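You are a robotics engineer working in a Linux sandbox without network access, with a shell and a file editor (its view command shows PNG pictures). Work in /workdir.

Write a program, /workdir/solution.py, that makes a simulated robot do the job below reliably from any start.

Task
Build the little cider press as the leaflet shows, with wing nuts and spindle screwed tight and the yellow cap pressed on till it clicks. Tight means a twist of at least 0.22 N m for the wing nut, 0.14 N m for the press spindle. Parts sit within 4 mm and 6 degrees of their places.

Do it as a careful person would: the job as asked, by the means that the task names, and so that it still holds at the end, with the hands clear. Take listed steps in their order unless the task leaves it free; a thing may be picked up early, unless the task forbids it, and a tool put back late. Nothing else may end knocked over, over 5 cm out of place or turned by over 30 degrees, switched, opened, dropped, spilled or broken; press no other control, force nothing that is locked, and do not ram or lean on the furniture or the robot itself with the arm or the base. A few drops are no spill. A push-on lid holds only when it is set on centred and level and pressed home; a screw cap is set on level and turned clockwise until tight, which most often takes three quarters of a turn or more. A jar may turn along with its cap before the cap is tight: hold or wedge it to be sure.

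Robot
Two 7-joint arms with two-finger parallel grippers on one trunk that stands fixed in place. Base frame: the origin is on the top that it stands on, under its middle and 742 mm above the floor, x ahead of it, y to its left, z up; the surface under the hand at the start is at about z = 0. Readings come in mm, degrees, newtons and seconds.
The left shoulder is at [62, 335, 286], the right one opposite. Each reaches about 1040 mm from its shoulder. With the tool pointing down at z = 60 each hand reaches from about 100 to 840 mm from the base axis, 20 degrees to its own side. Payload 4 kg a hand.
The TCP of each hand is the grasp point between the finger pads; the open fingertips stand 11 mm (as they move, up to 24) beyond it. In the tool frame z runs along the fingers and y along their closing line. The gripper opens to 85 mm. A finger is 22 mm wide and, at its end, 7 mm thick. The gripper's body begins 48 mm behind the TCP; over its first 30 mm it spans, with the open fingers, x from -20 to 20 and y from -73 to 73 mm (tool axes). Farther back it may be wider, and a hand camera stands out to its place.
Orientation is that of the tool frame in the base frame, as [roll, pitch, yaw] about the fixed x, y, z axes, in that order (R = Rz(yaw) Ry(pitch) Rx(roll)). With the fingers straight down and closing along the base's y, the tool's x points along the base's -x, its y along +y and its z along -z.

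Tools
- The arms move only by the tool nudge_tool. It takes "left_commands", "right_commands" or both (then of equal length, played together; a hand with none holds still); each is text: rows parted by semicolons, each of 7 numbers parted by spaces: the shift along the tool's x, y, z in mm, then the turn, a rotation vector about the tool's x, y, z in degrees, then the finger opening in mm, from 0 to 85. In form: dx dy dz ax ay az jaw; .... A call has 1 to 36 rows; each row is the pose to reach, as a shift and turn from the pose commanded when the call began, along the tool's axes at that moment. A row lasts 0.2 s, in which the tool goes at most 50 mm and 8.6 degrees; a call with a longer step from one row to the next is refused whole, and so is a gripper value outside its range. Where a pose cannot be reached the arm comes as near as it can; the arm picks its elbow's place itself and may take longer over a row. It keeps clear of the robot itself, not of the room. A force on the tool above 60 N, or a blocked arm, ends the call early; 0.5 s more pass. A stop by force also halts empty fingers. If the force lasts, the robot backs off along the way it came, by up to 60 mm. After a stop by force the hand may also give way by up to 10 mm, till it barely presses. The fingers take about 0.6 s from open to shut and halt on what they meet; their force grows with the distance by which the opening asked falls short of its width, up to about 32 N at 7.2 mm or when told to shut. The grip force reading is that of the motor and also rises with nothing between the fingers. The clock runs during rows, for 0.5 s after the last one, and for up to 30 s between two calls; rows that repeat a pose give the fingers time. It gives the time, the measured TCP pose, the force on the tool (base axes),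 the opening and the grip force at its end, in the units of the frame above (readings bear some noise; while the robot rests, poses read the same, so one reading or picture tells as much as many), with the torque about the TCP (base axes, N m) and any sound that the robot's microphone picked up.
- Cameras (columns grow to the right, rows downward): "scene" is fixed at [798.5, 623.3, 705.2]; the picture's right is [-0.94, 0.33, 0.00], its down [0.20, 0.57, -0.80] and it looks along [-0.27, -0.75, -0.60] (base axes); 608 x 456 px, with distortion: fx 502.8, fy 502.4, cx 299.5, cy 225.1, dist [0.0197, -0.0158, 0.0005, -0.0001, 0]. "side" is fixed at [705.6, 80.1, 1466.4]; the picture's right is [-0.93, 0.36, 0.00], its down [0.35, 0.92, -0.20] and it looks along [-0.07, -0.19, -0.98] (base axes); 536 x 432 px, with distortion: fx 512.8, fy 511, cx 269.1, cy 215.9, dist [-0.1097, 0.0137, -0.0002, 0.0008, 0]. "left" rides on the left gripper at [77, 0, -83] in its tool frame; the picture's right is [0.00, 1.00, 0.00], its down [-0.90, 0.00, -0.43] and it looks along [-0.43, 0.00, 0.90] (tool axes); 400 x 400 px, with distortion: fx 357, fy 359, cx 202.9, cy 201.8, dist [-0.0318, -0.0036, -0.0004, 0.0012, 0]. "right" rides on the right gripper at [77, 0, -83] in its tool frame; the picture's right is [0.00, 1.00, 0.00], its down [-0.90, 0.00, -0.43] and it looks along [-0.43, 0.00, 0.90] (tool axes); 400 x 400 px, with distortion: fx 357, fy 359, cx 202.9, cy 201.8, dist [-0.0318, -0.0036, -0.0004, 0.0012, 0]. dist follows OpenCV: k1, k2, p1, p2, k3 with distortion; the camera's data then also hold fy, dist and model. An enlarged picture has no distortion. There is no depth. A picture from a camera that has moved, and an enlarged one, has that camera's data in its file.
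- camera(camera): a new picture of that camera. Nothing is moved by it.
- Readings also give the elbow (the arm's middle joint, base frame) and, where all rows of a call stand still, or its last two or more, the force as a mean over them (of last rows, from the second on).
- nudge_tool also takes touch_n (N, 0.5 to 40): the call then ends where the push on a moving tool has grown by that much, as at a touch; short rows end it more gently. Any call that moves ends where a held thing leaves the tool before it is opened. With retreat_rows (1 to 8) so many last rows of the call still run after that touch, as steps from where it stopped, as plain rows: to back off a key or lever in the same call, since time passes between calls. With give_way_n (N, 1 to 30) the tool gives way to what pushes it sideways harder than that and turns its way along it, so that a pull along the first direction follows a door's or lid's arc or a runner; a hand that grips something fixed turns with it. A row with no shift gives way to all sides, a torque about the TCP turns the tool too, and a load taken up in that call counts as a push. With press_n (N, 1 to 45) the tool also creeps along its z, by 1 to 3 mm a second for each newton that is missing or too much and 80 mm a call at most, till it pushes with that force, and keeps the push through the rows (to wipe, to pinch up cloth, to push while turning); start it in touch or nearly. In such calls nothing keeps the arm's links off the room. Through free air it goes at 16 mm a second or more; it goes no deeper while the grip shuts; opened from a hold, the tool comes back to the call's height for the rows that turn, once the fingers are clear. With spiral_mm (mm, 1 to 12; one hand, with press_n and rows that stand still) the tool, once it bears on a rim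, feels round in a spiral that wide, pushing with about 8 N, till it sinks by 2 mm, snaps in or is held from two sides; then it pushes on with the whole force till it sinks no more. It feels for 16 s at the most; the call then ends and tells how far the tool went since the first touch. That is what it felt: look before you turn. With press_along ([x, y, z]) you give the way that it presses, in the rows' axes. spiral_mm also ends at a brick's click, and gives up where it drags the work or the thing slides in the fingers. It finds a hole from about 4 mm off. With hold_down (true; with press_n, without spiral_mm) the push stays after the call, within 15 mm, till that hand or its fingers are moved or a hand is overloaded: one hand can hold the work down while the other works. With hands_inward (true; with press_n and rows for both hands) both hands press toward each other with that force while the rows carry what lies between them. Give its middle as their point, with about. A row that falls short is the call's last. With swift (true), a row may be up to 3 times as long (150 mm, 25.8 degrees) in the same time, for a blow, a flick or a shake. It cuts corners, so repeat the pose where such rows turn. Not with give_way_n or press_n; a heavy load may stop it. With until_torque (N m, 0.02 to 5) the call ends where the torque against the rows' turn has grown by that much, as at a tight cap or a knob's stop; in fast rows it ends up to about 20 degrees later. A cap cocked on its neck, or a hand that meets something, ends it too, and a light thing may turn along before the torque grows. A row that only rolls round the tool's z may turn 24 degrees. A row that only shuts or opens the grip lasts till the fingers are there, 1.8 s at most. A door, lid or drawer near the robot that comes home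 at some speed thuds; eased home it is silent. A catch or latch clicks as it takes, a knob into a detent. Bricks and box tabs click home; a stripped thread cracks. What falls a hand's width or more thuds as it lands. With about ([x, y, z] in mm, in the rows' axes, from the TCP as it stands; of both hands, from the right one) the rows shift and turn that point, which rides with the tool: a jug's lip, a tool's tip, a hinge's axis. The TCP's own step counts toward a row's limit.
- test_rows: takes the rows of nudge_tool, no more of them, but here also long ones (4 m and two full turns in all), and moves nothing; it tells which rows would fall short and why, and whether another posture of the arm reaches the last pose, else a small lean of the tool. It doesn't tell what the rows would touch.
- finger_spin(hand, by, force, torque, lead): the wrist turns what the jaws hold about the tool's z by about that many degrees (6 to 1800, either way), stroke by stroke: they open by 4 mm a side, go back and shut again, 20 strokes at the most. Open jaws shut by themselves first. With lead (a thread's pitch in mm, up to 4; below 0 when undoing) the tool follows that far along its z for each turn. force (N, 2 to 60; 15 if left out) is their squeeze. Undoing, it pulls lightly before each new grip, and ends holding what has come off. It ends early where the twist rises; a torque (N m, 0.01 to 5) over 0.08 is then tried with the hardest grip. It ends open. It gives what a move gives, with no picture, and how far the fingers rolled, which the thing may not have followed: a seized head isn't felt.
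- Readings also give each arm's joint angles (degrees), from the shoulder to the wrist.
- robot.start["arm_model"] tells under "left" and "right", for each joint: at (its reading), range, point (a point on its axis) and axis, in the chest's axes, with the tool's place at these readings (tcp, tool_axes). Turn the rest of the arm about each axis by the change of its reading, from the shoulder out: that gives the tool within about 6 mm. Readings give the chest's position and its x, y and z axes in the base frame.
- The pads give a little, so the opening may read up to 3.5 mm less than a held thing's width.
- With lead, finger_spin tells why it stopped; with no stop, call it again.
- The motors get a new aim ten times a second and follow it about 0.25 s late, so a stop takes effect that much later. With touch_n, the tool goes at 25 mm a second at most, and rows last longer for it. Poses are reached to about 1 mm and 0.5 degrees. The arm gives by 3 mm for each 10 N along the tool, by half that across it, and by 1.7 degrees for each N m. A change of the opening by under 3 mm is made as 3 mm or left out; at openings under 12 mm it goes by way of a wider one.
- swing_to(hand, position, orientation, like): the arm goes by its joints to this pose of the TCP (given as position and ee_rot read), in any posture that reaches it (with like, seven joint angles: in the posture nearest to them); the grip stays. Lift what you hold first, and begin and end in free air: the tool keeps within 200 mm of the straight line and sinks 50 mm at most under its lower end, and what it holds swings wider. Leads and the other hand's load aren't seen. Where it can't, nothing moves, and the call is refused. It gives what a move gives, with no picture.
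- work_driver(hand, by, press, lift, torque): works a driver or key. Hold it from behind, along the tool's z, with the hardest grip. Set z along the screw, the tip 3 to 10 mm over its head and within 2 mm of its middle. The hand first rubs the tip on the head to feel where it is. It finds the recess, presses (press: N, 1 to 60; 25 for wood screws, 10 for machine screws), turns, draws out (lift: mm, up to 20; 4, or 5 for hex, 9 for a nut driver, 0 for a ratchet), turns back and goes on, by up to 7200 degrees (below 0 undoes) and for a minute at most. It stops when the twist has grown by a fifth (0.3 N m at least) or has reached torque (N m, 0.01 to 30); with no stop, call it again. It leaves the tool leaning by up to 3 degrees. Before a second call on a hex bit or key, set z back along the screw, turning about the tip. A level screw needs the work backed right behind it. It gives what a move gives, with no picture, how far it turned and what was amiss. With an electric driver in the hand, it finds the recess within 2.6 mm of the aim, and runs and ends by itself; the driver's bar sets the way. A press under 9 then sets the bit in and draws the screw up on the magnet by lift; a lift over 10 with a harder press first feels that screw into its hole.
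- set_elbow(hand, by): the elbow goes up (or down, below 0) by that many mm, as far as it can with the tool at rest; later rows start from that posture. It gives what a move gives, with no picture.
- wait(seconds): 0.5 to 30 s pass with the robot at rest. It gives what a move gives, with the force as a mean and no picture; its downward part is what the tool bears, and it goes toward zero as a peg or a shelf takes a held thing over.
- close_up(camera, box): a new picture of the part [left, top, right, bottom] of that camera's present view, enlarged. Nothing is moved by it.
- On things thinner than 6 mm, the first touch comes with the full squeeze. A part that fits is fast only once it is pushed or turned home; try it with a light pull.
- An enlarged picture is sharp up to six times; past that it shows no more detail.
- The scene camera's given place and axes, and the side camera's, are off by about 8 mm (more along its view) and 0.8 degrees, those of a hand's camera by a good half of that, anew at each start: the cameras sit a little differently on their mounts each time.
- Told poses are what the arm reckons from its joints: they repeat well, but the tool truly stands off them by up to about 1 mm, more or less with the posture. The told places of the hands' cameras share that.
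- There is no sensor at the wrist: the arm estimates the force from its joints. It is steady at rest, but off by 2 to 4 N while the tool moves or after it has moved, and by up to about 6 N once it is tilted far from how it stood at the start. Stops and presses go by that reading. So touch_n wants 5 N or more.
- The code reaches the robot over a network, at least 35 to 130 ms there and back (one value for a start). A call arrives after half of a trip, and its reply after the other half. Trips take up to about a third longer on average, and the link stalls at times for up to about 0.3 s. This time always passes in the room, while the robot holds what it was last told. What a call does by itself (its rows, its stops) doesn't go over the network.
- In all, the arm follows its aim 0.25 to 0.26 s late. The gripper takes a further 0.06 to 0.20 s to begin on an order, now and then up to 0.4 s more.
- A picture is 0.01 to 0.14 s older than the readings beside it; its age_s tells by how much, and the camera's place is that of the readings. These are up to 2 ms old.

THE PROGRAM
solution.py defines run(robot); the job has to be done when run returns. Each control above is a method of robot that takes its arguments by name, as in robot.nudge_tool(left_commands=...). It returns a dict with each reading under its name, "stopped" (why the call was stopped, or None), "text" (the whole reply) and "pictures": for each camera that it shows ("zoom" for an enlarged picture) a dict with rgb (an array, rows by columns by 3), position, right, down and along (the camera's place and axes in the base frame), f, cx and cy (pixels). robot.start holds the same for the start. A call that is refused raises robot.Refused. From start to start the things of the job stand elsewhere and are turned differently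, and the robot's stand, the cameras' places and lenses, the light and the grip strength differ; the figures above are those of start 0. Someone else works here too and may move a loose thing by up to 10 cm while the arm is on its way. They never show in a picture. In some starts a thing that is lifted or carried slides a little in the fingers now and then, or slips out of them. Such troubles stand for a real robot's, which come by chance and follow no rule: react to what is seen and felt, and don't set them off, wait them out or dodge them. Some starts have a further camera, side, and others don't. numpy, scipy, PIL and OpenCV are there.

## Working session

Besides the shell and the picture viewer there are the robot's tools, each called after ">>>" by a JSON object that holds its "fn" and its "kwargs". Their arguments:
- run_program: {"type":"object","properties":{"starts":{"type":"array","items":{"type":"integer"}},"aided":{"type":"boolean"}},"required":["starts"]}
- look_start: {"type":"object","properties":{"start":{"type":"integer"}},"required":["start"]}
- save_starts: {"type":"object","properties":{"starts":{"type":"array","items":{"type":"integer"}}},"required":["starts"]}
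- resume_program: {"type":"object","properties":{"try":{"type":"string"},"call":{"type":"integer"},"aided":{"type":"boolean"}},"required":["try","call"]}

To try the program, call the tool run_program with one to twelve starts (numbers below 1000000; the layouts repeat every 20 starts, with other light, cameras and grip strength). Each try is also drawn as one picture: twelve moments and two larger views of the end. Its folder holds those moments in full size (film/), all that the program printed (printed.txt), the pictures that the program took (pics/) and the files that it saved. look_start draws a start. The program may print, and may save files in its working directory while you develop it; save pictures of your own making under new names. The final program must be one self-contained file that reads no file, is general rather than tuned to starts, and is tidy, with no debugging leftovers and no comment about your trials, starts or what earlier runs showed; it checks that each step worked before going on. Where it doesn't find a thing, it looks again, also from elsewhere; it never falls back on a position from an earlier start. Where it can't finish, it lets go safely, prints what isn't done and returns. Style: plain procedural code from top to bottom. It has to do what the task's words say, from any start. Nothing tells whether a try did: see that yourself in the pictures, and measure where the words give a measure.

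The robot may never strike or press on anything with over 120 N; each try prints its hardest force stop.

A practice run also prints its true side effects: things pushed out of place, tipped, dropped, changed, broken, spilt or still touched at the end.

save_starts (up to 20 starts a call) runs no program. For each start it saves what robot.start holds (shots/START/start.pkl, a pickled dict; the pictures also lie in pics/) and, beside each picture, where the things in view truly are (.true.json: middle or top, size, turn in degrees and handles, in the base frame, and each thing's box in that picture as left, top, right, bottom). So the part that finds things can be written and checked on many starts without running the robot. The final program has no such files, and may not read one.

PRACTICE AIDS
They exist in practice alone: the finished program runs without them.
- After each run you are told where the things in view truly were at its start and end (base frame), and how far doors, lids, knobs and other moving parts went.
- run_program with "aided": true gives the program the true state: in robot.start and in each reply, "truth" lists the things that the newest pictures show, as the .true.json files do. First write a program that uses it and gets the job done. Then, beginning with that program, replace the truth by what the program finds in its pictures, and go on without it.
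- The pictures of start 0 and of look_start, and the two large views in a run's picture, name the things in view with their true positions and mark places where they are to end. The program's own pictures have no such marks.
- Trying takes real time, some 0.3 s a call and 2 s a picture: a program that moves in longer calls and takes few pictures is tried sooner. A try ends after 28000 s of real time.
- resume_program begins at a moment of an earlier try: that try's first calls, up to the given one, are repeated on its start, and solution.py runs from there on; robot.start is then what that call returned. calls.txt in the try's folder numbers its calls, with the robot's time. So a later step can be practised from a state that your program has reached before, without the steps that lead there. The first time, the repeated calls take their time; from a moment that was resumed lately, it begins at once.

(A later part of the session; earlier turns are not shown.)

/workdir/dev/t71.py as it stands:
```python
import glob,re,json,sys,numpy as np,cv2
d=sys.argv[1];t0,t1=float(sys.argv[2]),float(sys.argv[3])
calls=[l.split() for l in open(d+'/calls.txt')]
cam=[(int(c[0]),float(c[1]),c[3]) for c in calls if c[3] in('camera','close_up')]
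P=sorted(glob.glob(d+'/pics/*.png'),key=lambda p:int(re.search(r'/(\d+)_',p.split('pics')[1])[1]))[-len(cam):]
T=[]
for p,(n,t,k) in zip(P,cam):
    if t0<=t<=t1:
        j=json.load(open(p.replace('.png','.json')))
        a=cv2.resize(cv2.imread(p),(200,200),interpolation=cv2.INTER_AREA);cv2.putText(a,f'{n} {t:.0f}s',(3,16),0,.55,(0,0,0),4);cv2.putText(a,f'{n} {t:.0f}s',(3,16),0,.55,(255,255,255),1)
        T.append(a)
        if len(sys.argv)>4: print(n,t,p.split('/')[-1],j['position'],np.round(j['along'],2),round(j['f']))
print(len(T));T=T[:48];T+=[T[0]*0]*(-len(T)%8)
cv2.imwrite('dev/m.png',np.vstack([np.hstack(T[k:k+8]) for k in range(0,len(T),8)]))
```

>>> {"fn": "run_program", "kwargs": {"starts": [79,90,91,92,93,94,95,96,97,98,99,100]}}

```text
start 79: the program ran to its end; ended at 1416 s after 851 calls; force stops 0; side effects: none; picture: runs/037_start79/film.png
truly, at the start (base frame, mm): oak stave middle [627.0, -530.0, 65.0], turned 90.0 degrees; oak stave middle [627.0, -484.0, 65.0], turned 90.0 degrees; oak stave middle [627.0, -438.0, 65.0], turned 90.0 degrees; oak stave middle [627.0, -392.0, 65.0], turned 90.0 degrees; oak stave middle [627.0, -346.0, 65.0], turned 90.0 degrees; oak stave middle [559.0, -530.0, 65.0], turned 90.0 degrees; oak stave middle [559.0, -484.0, 65.0], turned 90.0 degrees; oak stave middle [559.0, -438.0, 65.0], turned 90.0 degrees; oak stave middle [559.0, -392.0, 65.0], turned 90.0 degrees; oak stave middle [559.0, -346.0, 65.0], turned 90.0 degrees; steel hoop middle [430.0, -435.0, 24.0], turned 90.0 degrees; pressing plate middle [410.0, 85.0, 41.0], turned 90.0 degrees; pressing block middle [395.0, 220.0, 40.0], turned 90.0 degrees; cross beam middle [615.0, -145.0, 22.0], turned 90.0 degrees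; press handle middle [515.0, 115.0, 19.0], turned 90.0 degrees; wing nut middle [605.0, 130.0, 24.0], turned 90.0 degrees
truly, at the end (base frame, mm): oak stave middle [490.0, -193.0, 91.0], turned 126.0 degrees; oak stave middle [455.0, -205.0, 91.0], turned -91.0 degrees; oak stave middle [512.0, -126.0, 91.0], turned -162.0 degrees; oak stave middle [490.0, -96.0, 91.0], turned -126.0 degrees; oak stave middle [419.0, -97.0, 91.0], turned 126.0 degrees; oak stave middle [512.0, -163.0, 91.0], turned 162.0 degrees; oak stave middle [419.0, -193.0, 91.0], turned -126.0 degrees; oak stave middle [398.0, -163.0, 91.0], turned -162.0 degrees; oak stave middle [397.0, -126.0, 91.0], turned 162.0 degrees; oak stave middle [454.0, -85.0, 91.0], turned -90.0 degrees; steel hoop middle [455.0, -146.0, 135.0], turned 119.0 degrees; pressing plate middle [455.0, -145.0, 87.0], turned -34.0 degrees; pressing block middle [455.0, -146.0, 100.0], turned 90.0 degrees; cross beam middle [455.0, -145.0, 180.0], turned 90.0 degrees; press handle middle [455.0, -145.0, 213.0], turned 89.0 degrees; wing nut middle [455.0, -37.0, 201.0], turned 91.0 degrees
Trying again: the nut slipped out of the fingers.
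Trying again: the spindle has shifted.
The press is built.

start 90: the program ran to its end; ended at 1475 s after 834 calls; force stops 0; side effects: none; picture: runs/037_start90/film.png
truly, at the start (base frame, mm): oak stave middle [627.0, -530.0, 65.0], turned 90.0 degrees; oak stave middle [627.0, -484.0, 65.0], turned 90.0 degrees; oak stave middle [627.0, -438.0, 65.0], turned 90.0 degrees; oak stave middle [627.0, -392.0, 65.0], turned 90.0 degrees; oak stave middle [627.0, -346.0, 65.0], turned 90.0 degrees; oak stave middle [559.0, -530.0, 65.0], turned 90.0 degrees; oak stave middle [559.0, -484.0, 65.0], turned 90.0 degrees; oak stave middle [559.0, -438.0, 65.0], turned 90.0 degrees; oak stave middle [559.0, -392.0, 65.0], turned 90.0 degrees; oak stave middle [559.0, -346.0, 65.0], turned 90.0 degrees; steel hoop middle [430.0, -435.0, 24.0], turned 90.0 degrees; pressing plate middle [410.0, 85.0, 41.0], turned 90.0 degrees; pressing block middle [395.0, 220.0, 40.0], turned 90.0 degrees; cross beam middle [615.0, -145.0, 22.0], turned 90.0 degrees; press handle middle [515.0, 115.0, 19.0], turned 90.0 degrees; wing nut middle [605.0, 130.0, 24.0], turned 90.0 degrees
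truly, at the end (base frame, mm): oak stave middle [490.0, -194.0, 91.0], turned 126.0 degrees; oak stave middle [455.0, -205.0, 91.0], turned -90.0 degrees; oak stave middle [512.0, -126.0, 91.0], turned -162.0 degrees; oak stave middle [490.0, -96.0, 91.0], turned -126.0 degrees; oak stave middle [398.0, -126.0, 91.0], turned 162.0 degrees; oak stave middle [512.0, -164.0, 91.0], turned 161.0 degrees; oak stave middle [420.0, -193.0, 91.0], turned -126.0 degrees; oak stave middle [398.0, -163.0, 91.0], turned -162.0 degrees; oak stave middle [420.0, -96.0, 91.0], turned 126.0 degrees; oak stave middle [455.0, -84.0, 91.0], turned -90.0 degrees; steel hoop middle [456.0, -144.0, 135.0], turned 93.0 degrees; pressing plate middle [455.0, -145.0, 87.0], turned 87.0 degrees; pressing block middle [456.0, -145.0, 100.0], turned 90.0 degrees; cross beam middle [455.0, -145.0, 180.0], turned 90.0 degrees; press handle middle [455.0, -145.0, 213.0], turned 99.0 degrees; wing nut middle [455.0, -37.0, 201.0], turned 56.0 degrees
The press is built.

start 91: the program ran to its end; ended at 1432 s after 873 calls; force stops 0; side effects: none; picture: runs/037_start91/film.png
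truly, at the start (base frame, mm): oak stave middle [281.0, -323.0, 65.0], turned 45.0 degrees; oak stave middle [313.0, -291.0, 65.0], turned 45.0 degrees; oak stave middle [346.0, -258.0, 65.0], turned 45.0 degrees; oak stave middle [378.0, -225.0, 65.0], turned 45.0 degrees; oak stave middle [411.0, -193.0, 65.0], turned 45.0 degrees; oak stave middle [233.0, -275.0, 65.0], turned 45.0 degrees; oak stave middle [265.0, -242.0, 65.0], turned 45.0 degrees; oak stave middle [298.0, -210.0, 65.0], turned 45.0 degrees; oak stave middle [330.0, -177.0, 65.0], turned 45.0 degrees; oak stave middle [363.0, -145.0, 65.0], turned 45.0 degrees; steel hoop middle [209.0, -117.0, 24.0], turned 45.0 degrees; pressing plate middle [562.0, 265.0, 41.0], turned 45.0 degrees; pressing block middle [647.0, 371.0, 40.0], turned 45.0 degrees; cross beam middle [544.0, -42.0, 22.0], turned 45.0 degrees; press handle middle [658.0, 212.0, 19.0], turned 45.0 degrees; wing nut middle [732.0, 159.0, 24.0], turned 45.0 degrees
truly, at the end (base frame, mm): oak stave middle [422.0, 12.0, 91.0], turned 81.0 degrees; oak stave middle [389.0, 29.0, 91.0], turned 45.0 degrees; oak stave middle [485.0, 44.0, 91.0], turned -27.0 degrees; oak stave middle [490.0, 80.0, 91.0], turned 9.0 degrees; oak stave middle [441.0, 130.0, 91.0], turned 81.0 degrees; oak stave middle [458.0, 18.0, 91.0], turned 117.0 degrees; oak stave middle [372.0, 62.0, 91.0], turned 9.0 degrees; oak stave middle [378.0, 99.0, 91.0], turned -27.0 degrees; oak stave middle [404.0, 124.0, 91.0], turned 116.0 degrees; oak stave middle [474.0, 113.0, 91.0], turned -135.0 degrees; steel hoop middle [431.0, 71.0, 135.0], turned 0.0 degrees; pressing plate middle [431.0, 71.0, 87.0], turned 39.0 degrees; pressing block middle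 [431.0, 70.0, 100.0], turned 45.0 degrees; cross beam middle [431.0, 71.0, 180.0], turned 45.0 degrees; press handle middle [431.0, 70.0, 213.0], turned 47.0 degrees; wing nut middle [508.0, 147.0, 201.0], turned -100.0 degrees
Trying again: the hoop was not gripped.
The press is built.

start 92: the program ran to its end; ended at 1420 s after 838 calls; force stops 0; side effects: none; picture: runs/037_start92/film.png
truly, at the start (base frame, mm): oak stave middle [627.0, -530.0, 65.0], turned 90.0 degrees; oak stave middle [627.0, -484.0, 65.0], turned 90.0 degrees; oak stave middle [627.0, -438.0, 65.0], turned 90.0 degrees; oak stave middle [627.0, -392.0, 65.0], turned 90.0 degrees; oak stave middle [627.0, -346.0, 65.0], turned 90.0 degrees; oak stave middle [559.0, -530.0, 65.0], turned 90.0 degrees; oak stave middle [559.0, -484.0, 65.0], turned 90.0 degrees; oak stave middle [559.0, -438.0, 65.0], turned 90.0 degrees; oak stave middle [559.0, -392.0, 65.0], turned 90.0 degrees; oak stave middle [559.0, -346.0, 65.0], turned 90.0 degrees; steel hoop middle [430.0, -435.0, 24.0], turned 90.0 degrees; pressing plate middle [410.0, 85.0, 41.0], turned 90.0 degrees; pressing block middle [395.0, 220.0, 40.0], turned 90.0 degrees; cross beam middle [615.0, -145.0, 22.0], turned 90.0 degrees; press handle middle [515.0, 115.0, 19.0], turned 90.0 degrees; wing nut middle [605.0, 130.0, 24.0], turned 90.0 degrees
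truly, at the end (base frame, mm): oak stave middle [490.0, -193.0, 91.0], turned 126.0 degrees; oak stave middle [455.0, -204.0, 91.0], turned -90.0 degrees; oak stave middle [512.0, -126.0, 91.0], turned -162.0 degrees; oak stave middle [490.0, -96.0, 91.0], turned -126.0 degrees; oak stave middle [420.0, -96.0, 91.0], turned 126.0 degrees; oak stave middle [512.0, -163.0, 91.0], turned 162.0 degrees; oak stave middle [420.0, -193.0, 91.0], turned -126.0 degrees; oak stave middle [398.0, -163.0, 91.0], turned -162.0 degrees; oak stave middle [398.0, -126.0, 91.0], turned 162.0 degrees; oak stave middle [455.0, -84.0, 91.0], turned -90.0 degrees; steel hoop middle [455.0, -143.0, 135.0], turned 118.0 degrees; pressing plate middle [455.0, -143.0, 87.0], turned -29.0 degrees; pressing block middle [456.0, -143.0, 100.0], turned 90.0 degrees; cross beam middle [455.0, -144.0, 180.0], turned 90.0 degrees; press handle middle [455.0, -144.0, 213.0], turned 91.0 degrees; wing nut middle [455.0, -36.0, 201.0], turned 125.0 degrees
Trying again: the spindle has shifted.
Trying again: the cap was not gripped.
The press is built.

start 93: the program ran to its end; ended at 1320 s after 795 calls; force stops 0; side effects: none; picture: runs/037_start93/film.png
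truly, at the start (base frame, mm): oak stave middle [281.0, -323.0, 65.0], turned 45.0 degrees; oak stave middle [313.0, -291.0, 65.0], turned 45.0 degrees; oak stave middle [346.0, -258.0, 65.0], turned 45.0 degrees; oak stave middle [378.0, -225.0, 65.0], turned 45.0 degrees; oak stave middle [411.0, -193.0, 65.0], turned 45.0 degrees; oak stave middle [233.0, -275.0, 65.0], turned 45.0 degrees; oak stave middle [265.0, -242.0, 65.0], turned 45.0 degrees; oak stave middle [298.0, -210.0, 65.0], turned 45.0 degrees; oak stave middle [330.0, -177.0, 65.0], turned 45.0 degrees; oak stave middle [363.0, -145.0, 65.0], turned 45.0 degrees; steel hoop middle [209.0, -117.0, 24.0], turned 45.0 degrees; pressing plate middle [562.0, 265.0, 41.0], turned 45.0 degrees; pressing block middle [647.0, 371.0, 40.0], turned 45.0 degrees; cross beam middle [544.0, -42.0, 22.0], turned 45.0 degrees; press handle middle [658.0, 212.0, 19.0], turned 45.0 degrees; wing nut middle [732.0, 159.0, 24.0], turned 45.0 degrees
truly, at the end (base frame, mm): oak stave middle [422.0, 12.0, 91.0], turned 81.0 degrees; oak stave middle [389.0, 28.0, 91.0], turned 45.0 degrees; oak stave middle [485.0, 44.0, 91.0], turned -28.0 degrees; oak stave middle [490.0, 81.0, 91.0], turned 9.0 degrees; oak stave middle [441.0, 130.0, 91.0], turned 81.0 degrees; oak stave middle [459.0, 18.0, 91.0], turned 117.0 degrees; oak stave middle [372.0, 62.0, 91.0], turned 9.0 degrees; oak stave middle [378.0, 98.0, 91.0], turned -27.0 degrees; oak stave middle [404.0, 124.0, 91.0], turned 117.0 degrees; oak stave middle [474.0, 113.0, 91.0], turned -135.0 degrees; steel hoop middle [431.0, 70.0, 135.0], turned -106.0 degrees; pressing plate middle [432.0, 71.0, 87.0], turned 51.0 degrees; pressing block middle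 [432.0, 71.0, 100.0], turned 45.0 degrees; cross beam middle [431.0, 71.0, 180.0], turned 45.0 degrees; press handle middle [431.0, 71.0, 213.0], turned 41.0 degrees; wing nut middle [508.0, 148.0, 201.0], turned -97.0 degrees
The press is built.

start 94: the program ran to its end; ended at 1467 s after 813 calls; force stops 0; side effects: none; picture: runs/037_start94/film.png
truly, at the start (base frame, mm): oak stave middle [577.0, -480.0, 65.0], turned 90.0 degrees; oak stave middle [577.0, -434.0, 65.0], turned 90.0 degrees; oak stave middle [577.0, -388.0, 65.0], turned 90.0 degrees; oak stave middle [577.0, -342.0, 65.0], turned 90.0 degrees; oak stave middle [577.0, -296.0, 65.0], turned 90.0 degrees; oak stave middle [509.0, -480.0, 65.0], turned 90.0 degrees; oak stave middle [509.0, -434.0, 65.0], turned 90.0 degrees; oak stave middle [509.0, -388.0, 65.0], turned 90.0 degrees; oak stave middle [509.0, -342.0, 65.0], turned 90.0 degrees; oak stave middle [509.0, -296.0, 65.0], turned 90.0 degrees; steel hoop middle [380.0, -385.0, 24.0], turned 90.0 degrees; pressing plate middle [360.0, 135.0, 41.0], turned 90.0 degrees; pressing block middle [345.0, 270.0, 40.0], turned 90.0 degrees; cross beam middle [565.0, -95.0, 22.0], turned 90.0 degrees; press handle middle [465.0, 165.0, 19.0], turned 90.0 degrees; wing nut middle [555.0, 180.0, 24.0], turned 90.0 degrees
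truly, at the end (base frame, mm): oak stave middle [441.0, -143.0, 91.0], turned 126.0 degrees; oak stave middle [406.0, -155.0, 91.0], turned -90.0 degrees; oak stave middle [463.0, -76.0, 91.0], turned -162.0 degrees; oak stave middle [441.0, -46.0, 91.0], turned -126.0 degrees; oak stave middle [348.0, -76.0, 91.0], turned -18.0 degrees; oak stave middle [463.0, -113.0, 91.0], turned 162.0 degrees; oak stave middle [370.0, -143.0, 91.0], turned -126.0 degrees; oak stave middle [349.0, -113.0, 91.0], turned -162.0 degrees; oak stave middle [371.0, -46.0, 91.0], turned 126.0 degrees; oak stave middle [406.0, -35.0, 91.0], turned 90.0 degrees; steel hoop middle [406.0, -93.0, 135.0], turned 110.0 degrees; pressing plate middle [406.0, -94.0, 87.0], turned 97.0 degrees; pressing block middle [406.0, -95.0, 100.0], turned 90.0 degrees; cross beam middle [406.0, -95.0, 180.0], turned 90.0 degrees; press handle middle [406.0, -94.0, 213.0], turned 89.0 degrees; wing nut middle [406.0, 13.0, 201.0], turned 129.0 degrees
The press is built.

start 95: the program ran to its end; ended at 1358 s after 805 calls; force stops 0; side effects: none; picture: runs/037_start95/film.png
truly, at the start (base frame, mm): oak stave middle [627.0, -530.0, 65.0], turned 90.0 degrees; oak stave middle [627.0, -484.0, 65.0], turned 90.0 degrees; oak stave middle [627.0, -438.0, 65.0], turned 90.0 degrees; oak stave middle [627.0, -392.0, 65.0], turned 90.0 degrees; oak stave middle [627.0, -346.0, 65.0], turned 90.0 degrees; oak stave middle [559.0, -530.0, 65.0], turned 90.0 degrees; oak stave middle [559.0, -484.0, 65.0], turned 90.0 degrees; oak stave middle [559.0, -438.0, 65.0], turned 90.0 degrees; oak stave middle [559.0, -392.0, 65.0], turned 90.0 degrees; oak stave middle [559.0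, -346.0, 65.0], turned 90.0 degrees; steel hoop middle [430.0, -435.0, 24.0], turned 90.0 degrees; pressing plate middle [410.0, 85.0, 41.0], turned 90.0 degrees; pressing block middle [395.0, 220.0, 40.0], turned 90.0 degrees; cross beam middle [615.0, -145.0, 22.0], turned 90.0 degrees; press handle middle [515.0, 115.0, 19.0], turned 90.0 degrees; wing nut middle [605.0, 130.0, 24.0], turned 90.0 degrees
truly, at the end (base frame, mm): oak stave middle [490.0, -193.0, 91.0], turned 126.0 degrees; oak stave middle [455.0, -205.0, 91.0], turned -90.0 degrees; oak stave middle [512.0, -126.0, 91.0], turned -162.0 degrees; oak stave middle [490.0, -96.0, 91.0], turned -126.0 degrees; oak stave middle [420.0, -96.0, 91.0], turned 126.0 degrees; oak stave middle [512.0, -163.0, 91.0], turned 162.0 degrees; oak stave middle [419.0, -193.0, 91.0], turned -126.0 degrees; oak stave middle [398.0, -163.0, 91.0], turned -162.0 degrees; oak stave middle [398.0, -126.0, 91.0], turned 162.0 degrees; oak stave middle [454.0, -84.0, 91.0], turned -90.0 degrees; steel hoop middle [455.0, -145.0, 135.0], turned 119.0 degrees; pressing plate middle [455.0, -144.0, 87.0], turned 88.0 degrees; pressing block middle [455.0, -144.0, 100.0], turned 90.0 degrees; cross beam middle [455.0, -144.0, 180.0], turned 90.0 degrees; press handle middle [455.0, -144.0, 213.0], turned 92.0 degrees; wing nut middle [455.0, -37.0, 201.0], turned 88.0 degrees
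The press is built.

start 96: the program ran to its end; ended at 1537 s after 891 calls; force stops 0; side effects: none; picture: runs/037_start96/film.png
truly, at the start (base frame, mm): oak stave middle [281.0, -323.0, 65.0], turned 45.0 degrees; oak stave middle [313.0, -291.0, 65.0], turned 45.0 degrees; oak stave middle [346.0, -258.0, 65.0], turned 45.0 degrees; oak stave middle [378.0, -225.0, 65.0], turned 45.0 degrees; oak stave middle [411.0, -193.0, 65.0], turned 45.0 degrees; oak stave middle [233.0, -275.0, 65.0], turned 45.0 degrees; oak stave middle [265.0, -242.0, 65.0], turned 45.0 degrees; oak stave middle [298.0, -210.0, 65.0], turned 45.0 degrees; oak stave middle [330.0, -177.0, 65.0], turned 45.0 degrees; oak stave middle [363.0, -145.0, 65.0], turned 45.0 degrees; steel hoop middle [209.0, -117.0, 24.0], turned 45.0 degrees; pressing plate middle [562.0, 265.0, 41.0], turned 45.0 degrees; pressing block middle [647.0, 371.0, 40.0], turned 45.0 degrees; cross beam middle [544.0, -42.0, 22.0], turned 45.0 degrees; press handle middle [658.0, 212.0, 19.0], turned 45.0 degrees; wing nut middle [732.0, 159.0, 24.0], turned 45.0 degrees
truly, at the end (base frame, mm): oak stave middle [422.0, 12.0, 91.0], turned 81.0 degrees; oak stave middle [389.0, 29.0, 91.0], turned 45.0 degrees; oak stave middle [485.0, 44.0, 91.0], turned -27.0 degrees; oak stave middle [490.0, 80.0, 91.0], turned 9.0 degrees; oak stave middle [441.0, 130.0, 91.0], turned 81.0 degrees; oak stave middle [458.0, 18.0, 91.0], turned 117.0 degrees; oak stave middle [372.0, 62.0, 91.0], turned 9.0 degrees; oak stave middle [378.0, 99.0, 91.0], turned -27.0 degrees; oak stave middle [404.0, 124.0, 91.0], turned 117.0 degrees; oak stave middle [474.0, 113.0, 91.0], turned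 -135.0 degrees; steel hoop middle [432.0, 71.0, 135.0], turned 45.0 degrees; pressing plate middle [433.0, 72.0, 87.0], turned 44.0 degrees; pressing block middle [433.0, 71.0, 100.0], turned -135.0 degrees; cross beam middle [432.0, 72.0, 180.0], turned 45.0 degrees; press handle middle [432.0, 72.0, 213.0], turned -134.0 degrees; wing nut middle [508.0, 147.0, 201.0], turned -98.0 degrees
Trying again: the stave slipped out of the fingers.
The press is built.

start 97: the program ran to its end; ended at 1404 s after 817 calls; force stops 0; side effects: none; picture: runs/037_start97/film.png
truly, at the start (base frame, mm): oak stave middle [281.0, -323.0, 65.0], turned 45.0 degrees; oak stave middle [313.0, -291.0, 65.0], turned 45.0 degrees; oak stave middle [346.0, -258.0, 65.0], turned 45.0 degrees; oak stave middle [378.0, -226.0, 65.0], turned 45.0 degrees; oak stave middle [411.0, -193.0, 65.0], turned 45.0 degrees; oak stave middle [233.0, -275.0, 65.0], turned 45.0 degrees; oak stave middle [265.0, -243.0, 65.0], turned 45.0 degrees; oak stave middle [298.0, -210.0, 65.0], turned 45.0 degrees; oak stave middle [330.0, -177.0, 65.0], turned 45.0 degrees; oak stave middle [363.0, -145.0, 65.0], turned 45.0 degrees; steel hoop middle [209.0, -117.0, 24.0], turned 45.0 degrees; pressing plate middle [562.0, 265.0, 41.0], turned 45.0 degrees; pressing block middle [647.0, 371.0, 40.0], turned 45.0 degrees; cross beam middle [544.0, -42.0, 22.0], turned 45.0 degrees; press handle middle [658.0, 212.0, 19.0], turned 45.0 degrees; wing nut middle [732.0, 159.0, 24.0], turned 45.0 degrees
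truly, at the end (base frame, mm): oak stave middle [421.0, 12.0, 91.0], turned 81.0 degrees; oak stave middle [388.0, 29.0, 91.0], turned 45.0 degrees; oak stave middle [484.0, 44.0, 91.0], turned -28.0 degrees; oak stave middle [490.0, 80.0, 91.0], turned 9.0 degrees; oak stave middle [441.0, 130.0, 91.0], turned 81.0 degrees; oak stave middle [458.0, 18.0, 91.0], turned 116.0 degrees; oak stave middle [372.0, 62.0, 91.0], turned 9.0 degrees; oak stave middle [378.0, 99.0, 91.0], turned -28.0 degrees; oak stave middle [404.0, 124.0, 91.0], turned 117.0 degrees; oak stave middle [474.0, 113.0, 91.0], turned -135.0 degrees; steel hoop middle [431.0, 72.0, 135.0], turned 49.0 degrees; pressing plate middle [431.0, 71.0, 87.0], turned 48.0 degrees; pressing block middle [432.0, 71.0, 100.0], turned 45.0 degrees; cross beam middle [431.0, 72.0, 180.0], turned 45.0 degrees; press handle middle [432.0, 72.0, 213.0], turned 44.0 degrees; wing nut middle [508.0, 147.0, 201.0], turned -104.0 degrees
Trying again: the spindle has shifted.
The press is built.

start 98: the program ran to its end; ended at 1427 s after 814 calls; force stops 0; side effects: none; picture: runs/037_start98/film.png
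truly, at the start (base frame, mm): oak stave middle [627.0, -530.0, 65.0], turned 90.0 degrees; oak stave middle [627.0, -484.0, 65.0], turned 90.0 degrees; oak stave middle [627.0, -438.0, 65.0], turned 90.0 degrees; oak stave middle [627.0, -392.0, 65.0], turned 90.0 degrees; oak stave middle [627.0, -346.0, 65.0], turned 90.0 degrees; oak stave middle [559.0, -530.0, 65.0], turned 90.0 degrees; oak stave middle [559.0, -484.0, 65.0], turned 90.0 degrees; oak stave middle [559.0, -438.0, 65.0], turned 90.0 degrees; oak stave middle [559.0, -392.0, 65.0], turned 90.0 degrees; oak stave middle [559.0, -346.0, 65.0], turned 90.0 degrees; steel hoop middle [430.0, -435.0, 24.0], turned 90.0 degrees; pressing plate middle [410.0, 85.0, 41.0], turned 90.0 degrees; pressing block middle [395.0, 220.0, 40.0], turned 90.0 degrees; cross beam middle [615.0, -145.0, 22.0], turned 90.0 degrees; press handle middle [515.0, 115.0, 19.0], turned 90.0 degrees; wing nut middle [605.0, 130.0, 24.0], turned 90.0 degrees
truly, at the end (base frame, mm): oak stave middle [490.0, -193.0, 91.0], turned 126.0 degrees; oak stave middle [454.0, -205.0, 91.0], turned -90.0 degrees; oak stave middle [511.0, -127.0, 91.0], turned -162.0 degrees; oak stave middle [490.0, -97.0, 91.0], turned -126.0 degrees; oak stave middle [420.0, -97.0, 91.0], turned 126.0 degrees; oak stave middle [511.0, -164.0, 91.0], turned 163.0 degrees; oak stave middle [419.0, -194.0, 91.0], turned -126.0 degrees; oak stave middle [398.0, -163.0, 91.0], turned -162.0 degrees; oak stave middle [398.0, -126.0, 91.0], turned 161.0 degrees; oak stave middle [454.0, -85.0, 91.0], turned -90.0 degrees; steel hoop middle [454.0, -146.0, 135.0], turned 121.0 degrees; pressing plate middle [455.0, -145.0, 87.0], turned 91.0 degrees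; pressing block middle [455.0, -145.0, 100.0], turned 90.0 degrees; cross beam middle [455.0, -145.0, 180.0], turned 90.0 degrees; press handle middle [455.0, -144.0, 213.0], turned 87.0 degrees; wing nut middle [455.0, -37.0, 201.0], turned 92.0 degrees
The press is built.

start 99: the program ran to its end; ended at 1487 s after 846 calls; force stops 0; side effects: none; picture: runs/037_start99/film.png
truly, at the start (base frame, mm): oak stave middle [627.0, -530.0, 65.0], turned 90.0 degrees; oak stave middle [627.0, -484.0, 65.0], turned 90.0 degrees; oak stave middle [627.0, -438.0, 65.0], turned 90.0 degrees; oak stave middle [627.0, -392.0, 65.0], turned 90.0 degrees; oak stave middle [627.0, -346.0, 65.0], turned 90.0 degrees; oak stave middle [559.0, -530.0, 65.0], turned 90.0 degrees; oak stave middle [559.0, -484.0, 65.0], turned 90.0 degrees; oak stave middle [559.0, -438.0, 65.0], turned 90.0 degrees; oak stave middle [559.0, -392.0, 65.0], turned 90.0 degrees; oak stave middle [559.0, -346.0, 65.0], turned 90.0 degrees; steel hoop middle [430.0, -435.0, 24.0], turned 90.0 degrees; pressing plate middle [410.0, 85.0, 41.0], turned 90.0 degrees; pressing block middle [395.0, 220.0, 40.0], turned 90.0 degrees; cross beam middle [615.0, -145.0, 22.0], turned 90.0 degrees; press handle middle [515.0, 115.0, 19.0], turned 90.0 degrees; wing nut middle [605.0, 130.0, 24.0], turned 90.0 degrees
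truly, at the end (base frame, mm): oak stave middle [490.0, -193.0, 91.0], turned 126.0 degrees; oak stave middle [455.0, -204.0, 91.0], turned -90.0 degrees; oak stave middle [512.0, -126.0, 91.0], turned -162.0 degrees; oak stave middle [490.0, -96.0, 91.0], turned -126.0 degrees; oak stave middle [420.0, -96.0, 91.0], turned 126.0 degrees; oak stave middle [512.0, -163.0, 91.0], turned 162.0 degrees; oak stave middle [420.0, -193.0, 91.0], turned -126.0 degrees; oak stave middle [398.0, -163.0, 91.0], turned -162.0 degrees; oak stave middle [398.0, -126.0, 91.0], turned 162.0 degrees; oak stave middle [455.0, -85.0, 91.0], turned -90.0 degrees; steel hoop middle [454.0, -145.0, 135.0], turned 120.0 degrees; pressing plate middle [455.0, -145.0, 87.0], turned 93.0 degrees; pressing block middle [455.0, -145.0, 100.0], turned 89.0 degrees; cross beam middle [455.0, -145.0, 180.0], turned 90.0 degrees; press handle middle [456.0, -144.0, 213.0], turned 94.0 degrees; wing nut middle [455.0, -37.0, 201.0], turned 101.0 degrees
The press is built.

start 100: the program ran to its end; ended at 1612 s after 751 calls; force stops 0; side effects: none; picture: runs/037_start100/film.png
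truly, at the start (base frame, mm): oak stave middle [627.0, -530.0, 65.0], turned 90.0 degrees; oak stave middle [627.0, -484.0, 65.0], turned 90.0 degrees; oak stave middle [627.0, -438.0, 65.0], turned 90.0 degrees; oak stave middle [627.0, -392.0, 65.0], turned 90.0 degrees; oak stave middle [627.0, -346.0, 65.0], turned 90.0 degrees; oak stave middle [559.0, -530.0, 65.0], turned 90.0 degrees; oak stave middle [559.0, -484.0, 65.0], turned 90.0 degrees; oak stave middle [559.0, -438.0, 65.0], turned 90.0 degrees; oak stave middle [559.0, -392.0, 65.0], turned 90.0 degrees; oak stave middle [559.0, -346.0, 65.0], turned 90.0 degrees; steel hoop middle [430.0, -435.0, 24.0], turned 90.0 degrees; pressing plate middle [410.0, 85.0, 41.0], turned 90.0 degrees; pressing block middle [395.0, 220.0, 40.0], turned 90.0 degrees; cross beam middle [615.0, -145.0, 22.0], turned 90.0 degrees; press handle middle [515.0, 115.0, 19.0], turned 90.0 degrees; wing nut middle [605.0, 130.0, 24.0], turned 90.0 degrees
truly, at the end (base frame, mm): oak stave middle [424.0, -525.0, 27.0], turned 90.0 degrees; oak stave middle [455.0, -205.0, 91.0], turned -89.0 degrees; oak stave middle [512.0, -126.0, 91.0], turned -162.0 degrees; oak stave middle [490.0, -97.0, 91.0], turned -126.0 degrees; oak stave middle [420.0, -97.0, 91.0], turned 126.0 degrees; oak stave middle [512.0, -164.0, 91.0], turned 162.0 degrees; oak stave middle [419.0, -194.0, 91.0], turned -126.0 degrees; oak stave middle [398.0, -164.0, 91.0], turned -161.0 degrees; oak stave middle [398.0, -127.0, 91.0], turned 162.0 degrees; oak stave middle [455.0, -85.0, 91.0], turned -90.0 degrees; steel hoop middle [430.0, -435.0, 24.0], turned 90.0 degrees; pressing plate middle [410.0, 85.0, 41.0], turned 90.0 degrees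; pressing block middle [395.0, 220.0, 40.0], turned 90.0 degrees; cross beam middle [615.0, -145.0, 22.0], turned 90.0 degrees; press handle middle [515.0, 115.0, 19.0], turned 90.0 degrees; wing nut middle [605.0, 130.0, 24.0], turned 90.0 degrees
Trying again: the stave slipped out of the fingers.
Trying again: the stave slipped out of the fingers.
Trying again: the stave needs another grip.
Stopped: the stave could not be mounted.
Not done: stave (9 of 10 mounted), hoop (0 of 1 mounted), plate (0 of 1 mounted), block (0 of 1 mounted), beam (0 of 1 mounted), nut (0 of 2 mounted), spindle (0 of 1 mounted), handle (0 of 1 mounted), cap (0 of 1 mounted).
```

```bash
cd /workdir && cmp solution.py old/clean_036.py && python3 dev/t71.py runs/037_start100 480 1000 v | head -70
```

```text
290 487.5 328_zoom.png [560.2, -606.9, 267.9] [-0.01  0.43 -0.9 ] 669
294 491.2 332_zoom.png [559.3, -606.3, 212.0] [ 0.    0.43 -0.9 ] 513
300 502.6 338_zoom.png [587.0, -187.8, 273.0] [-0.41  0.14 -0.9 ] 512
306 509.1 345_zoom.png [586.9, -188.5, 304.6] [-0.41  0.14 -0.9 ] 660
309 514.5 348_zoom.png [626.7, -607.2, 268.5] [ 0.    0.43 -0.9 ] 668
313 518.2 352_zoom.png [627.3, -606.1, 213.1] [ 0.    0.43 -0.9 ] 515
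318 525.1 357_zoom.png [546.9, -612.1, 349.5] [ 0.23  0.24 -0.94] 394
321 529.7 360_zoom.png [685.6, -629.1, 349.3] [-0.17  0.28 -0.94] 394
324 534.4 364_zoom.png [734.6, -489.4, 349.5] [-0.31 -0.12 -0.94] 394
327 538.8 367_zoom.png [615.8, -416.1, 349.6] [ 0.03 -0.33 -0.94] 394
330 543.7 370_zoom.png [620.5, -456.2, 276.1] [ 0.03 -0.33 -0.94] 660
333 549.4 373_zoom.png [698.1, -553.8, 275.7] [-0.31  0.11 -0.94] 660
336 555.0 376_zoom.png [576.2, -582.5, 276.0] [ 0.23  0.24 -0.94] 660
339 563.2 380_zoom.png [627.5, -606.7, 267.0] [ 0.01  0.43 -0.9 ] 666
343 567.0 384_zoom.png [627.0, -606.1, 212.3] [ 0.01  0.43 -0.9 ] 514
349 576.6 390_zoom.png [520.4, -520.4, 349.5] [ 0.19  0.27 -0.94] 394
352 581.1 393_zoom.png [660.5, -515.2, 348.8] [-0.21  0.26 -0.94] 393
355 585.7 396_zoom.png [686.8, -369.2, 348.8] [-0.29 -0.17 -0.94] 393
358 590.2 399_zoom.png [556.9, -315.2, 349.0] [ 0.09 -0.32 -0.94] 393
361 610.4 403_zoom.png [538.1, -397.5, 262.5] [ 0.05 -0.33 -0.94] 660
364 616.0 406_zoom.png [620.5, -490.8, 262.7] [-0.32  0.09 -0.94] 660
367 621.7 409_zoom.png [500.9, -526.2, 262.2] [ 0.22  0.25 -0.94] 657
371 632.6 413_zoom.png [563.7, -464.0, 217.7] [-0.4  -0.02 -0.92] 515
375 636.7 417_zoom.png [566.8, -464.1, 154.8] [-0.4  -0.02 -0.92] 349
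384 652.3 427_zoom.png [432.0, -409.0, 349.0] [-0.02 -0.34 -0.94] 393
387 656.7 430_zoom.png [538.0, -500.3, 348.7] [-0.33 -0.07 -0.94] 393
390 661.4 433_zoom.png [468.9, -630.8, 349.8] [-0.13  0.31 -0.94] 394
393 665.8 436_zoom.png [333.6, -594.0, 348.6] [ 0.26  0.2  -0.94] 393
396 672.0 439_zoom.png [507.3, -463.1, 275.8] [ 0.18  0.28 -0.94] 657
399 677.7 443_zoom.png [621.8, -411.3, 276.1] [-0.33  0.05 -0.94] 660
402 683.4 446_zoom.png [525.9, -330.0, 276.3] [ 0.1  -0.32 -0.94] 660
405 705.5 449_zoom.png [429.0, -455.5, 241.1] [-0.02 -0.33 -0.94] 660
408 711.4 452_zoom.png [490.1, -565.0, 240.8] [-0.29  0.16 -0.94] 660
411 717.0 456_zoom.png [365.3, -573.2, 240.6] [ 0.27  0.2  -0.94] 660
414 722.7 459_zoom.png [342.8, -611.6, 348.9] [ 0.27  0.2  -0.94] 393
417 727.1 462_zoom.png [477.6, -652.6, 349.1] [-0.12  0.31 -0.94] 393
420 731.8 465_zoom.png [551.1, -524.0, 349.6] [-0.33 -0.06 -0.94] 394
423 736.2 468_zoom.png [446.5, -430.1, 348.9] [-0.03 -0.33 -0.94] 393
426 756.0 472_zoom.png [302.2, -439.1, 348.7] [-0.13 -0.3  -0.94] 393
429 760.5 475_zoom.png [371.5, -560.4, 349.1] [-0.33  0.04 -0.94] 394
432 765.1 478_zoom.png [262.0, -660.2, 349.4] [-0.01  0.34 -0.94] 394
435 769.6 481_zoom.png [147.0, -578.8, 349.2] [ 0.32  0.1  -0.94] 393
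438 791.3 484_zoom.png [313.4, -611.5, 299.1] [ 0.28  0.17 -0.94] 862
441 797.0 488_zoom.png [478.0, -615.8, 299.1] [-0.27  0.18 -0.94] 862
444 802.6 491_zoom.png [413.3, -464.9, 299.5] [-0.05 -0.33 -0.94] 862
447 808.0 494_zoom.png [402.7, -457.4, 241.1] [-0.04 -0.33 -0.94] 660
450 813.7 497_zoom.png [459.3, -569.6, 240.7] [-0.29  0.17 -0.94] 660
453 819.3 500_zoom.png [333.8, -573.1, 240.9] [ 0.27  0.19 -0.94] 660
456 825.4 503_zoom.png [384.7, -447.6, 349.2] [ 0.15  0.3  -0.94] 393
459 829.9 506_zoom.png [522.4, -422.3, 349.4] [-0.25  0.22 -0.94] 393
462 834.5 509_zoom.png [527.8, -274.1, 349.2] [-0.26 -0.21 -0.94] 394
465 839.0 513_zoom.png [391.5, -239.2, 348.9] [ 0.13 -0.31 -0.94] 394
468 862.2 516_zoom.png [544.6, -387.9, 240.2] [ 0.06 -0.32 -0.94] 657
471 867.9 519_zoom.png [630.6, -479.0, 240.5] [-0.33  0.08 -0.94] 657
474 873.6 522_zoom.png [510.7, -517.5, 240.6] [ 0.21  0.26 -0.94] 660
477 879.4 525_zoom.png [519.7, -455.8, 241.1] [ 0.17  0.28 -0.94] 660
480 885.1 529_zoom.png [633.1, -402.1, 240.6] [-0.33  0.04 -0.94] 660
483 890.7 532_zoom.png [536.2, -322.8, 240.9] [ 0.1  -0.32 -0.94] 657
486 896.8 535_zoom.png [599.9, -429.6, 348.8] [ 0.02 -0.33 -0.94] 393
489 901.2 538_zoom.png [716.5, -507.7, 349.0] [-0.32 -0.11 -0.94] 394
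492 905.9 541_zoom.png [660.8, -645.8, 349.8] [-0.16  0.29 -0.94] 394
495 910.4 544_zoom.png [523.5, -624.3, 348.9] [ 0.24  0.23 -0.94] 393
498 931.7 548_zoom.png [202.8, -446.8, 349.9] [ 0.16  0.29 -0.94] 394
501 936.1 551_zoom.png [341.1, -424.5, 349.4] [-0.24  0.23 -0.94] 394
504 940.8 554_zoom.png [348.9, -275.8, 349.4] [-0.27 -0.2  -0.94] 394
511 958.4 561_zoom.png [214.1, -237.9, 350.2] [ 0.12 -0.31 -0.94] 394
514 980.6 565_zoom.png [308.0, -155.6, 319.6] [ 0.23 -0.24 -0.94] 862
517 986.3 568_zoom.png [446.4, -202.7, 253.8] [-0.32 -0.11 -0.94] 660
520 992.0 571_zoom.png [365.9, -324.4, 320.0] [ 0.03  0.33 -0.94] 862
69
```

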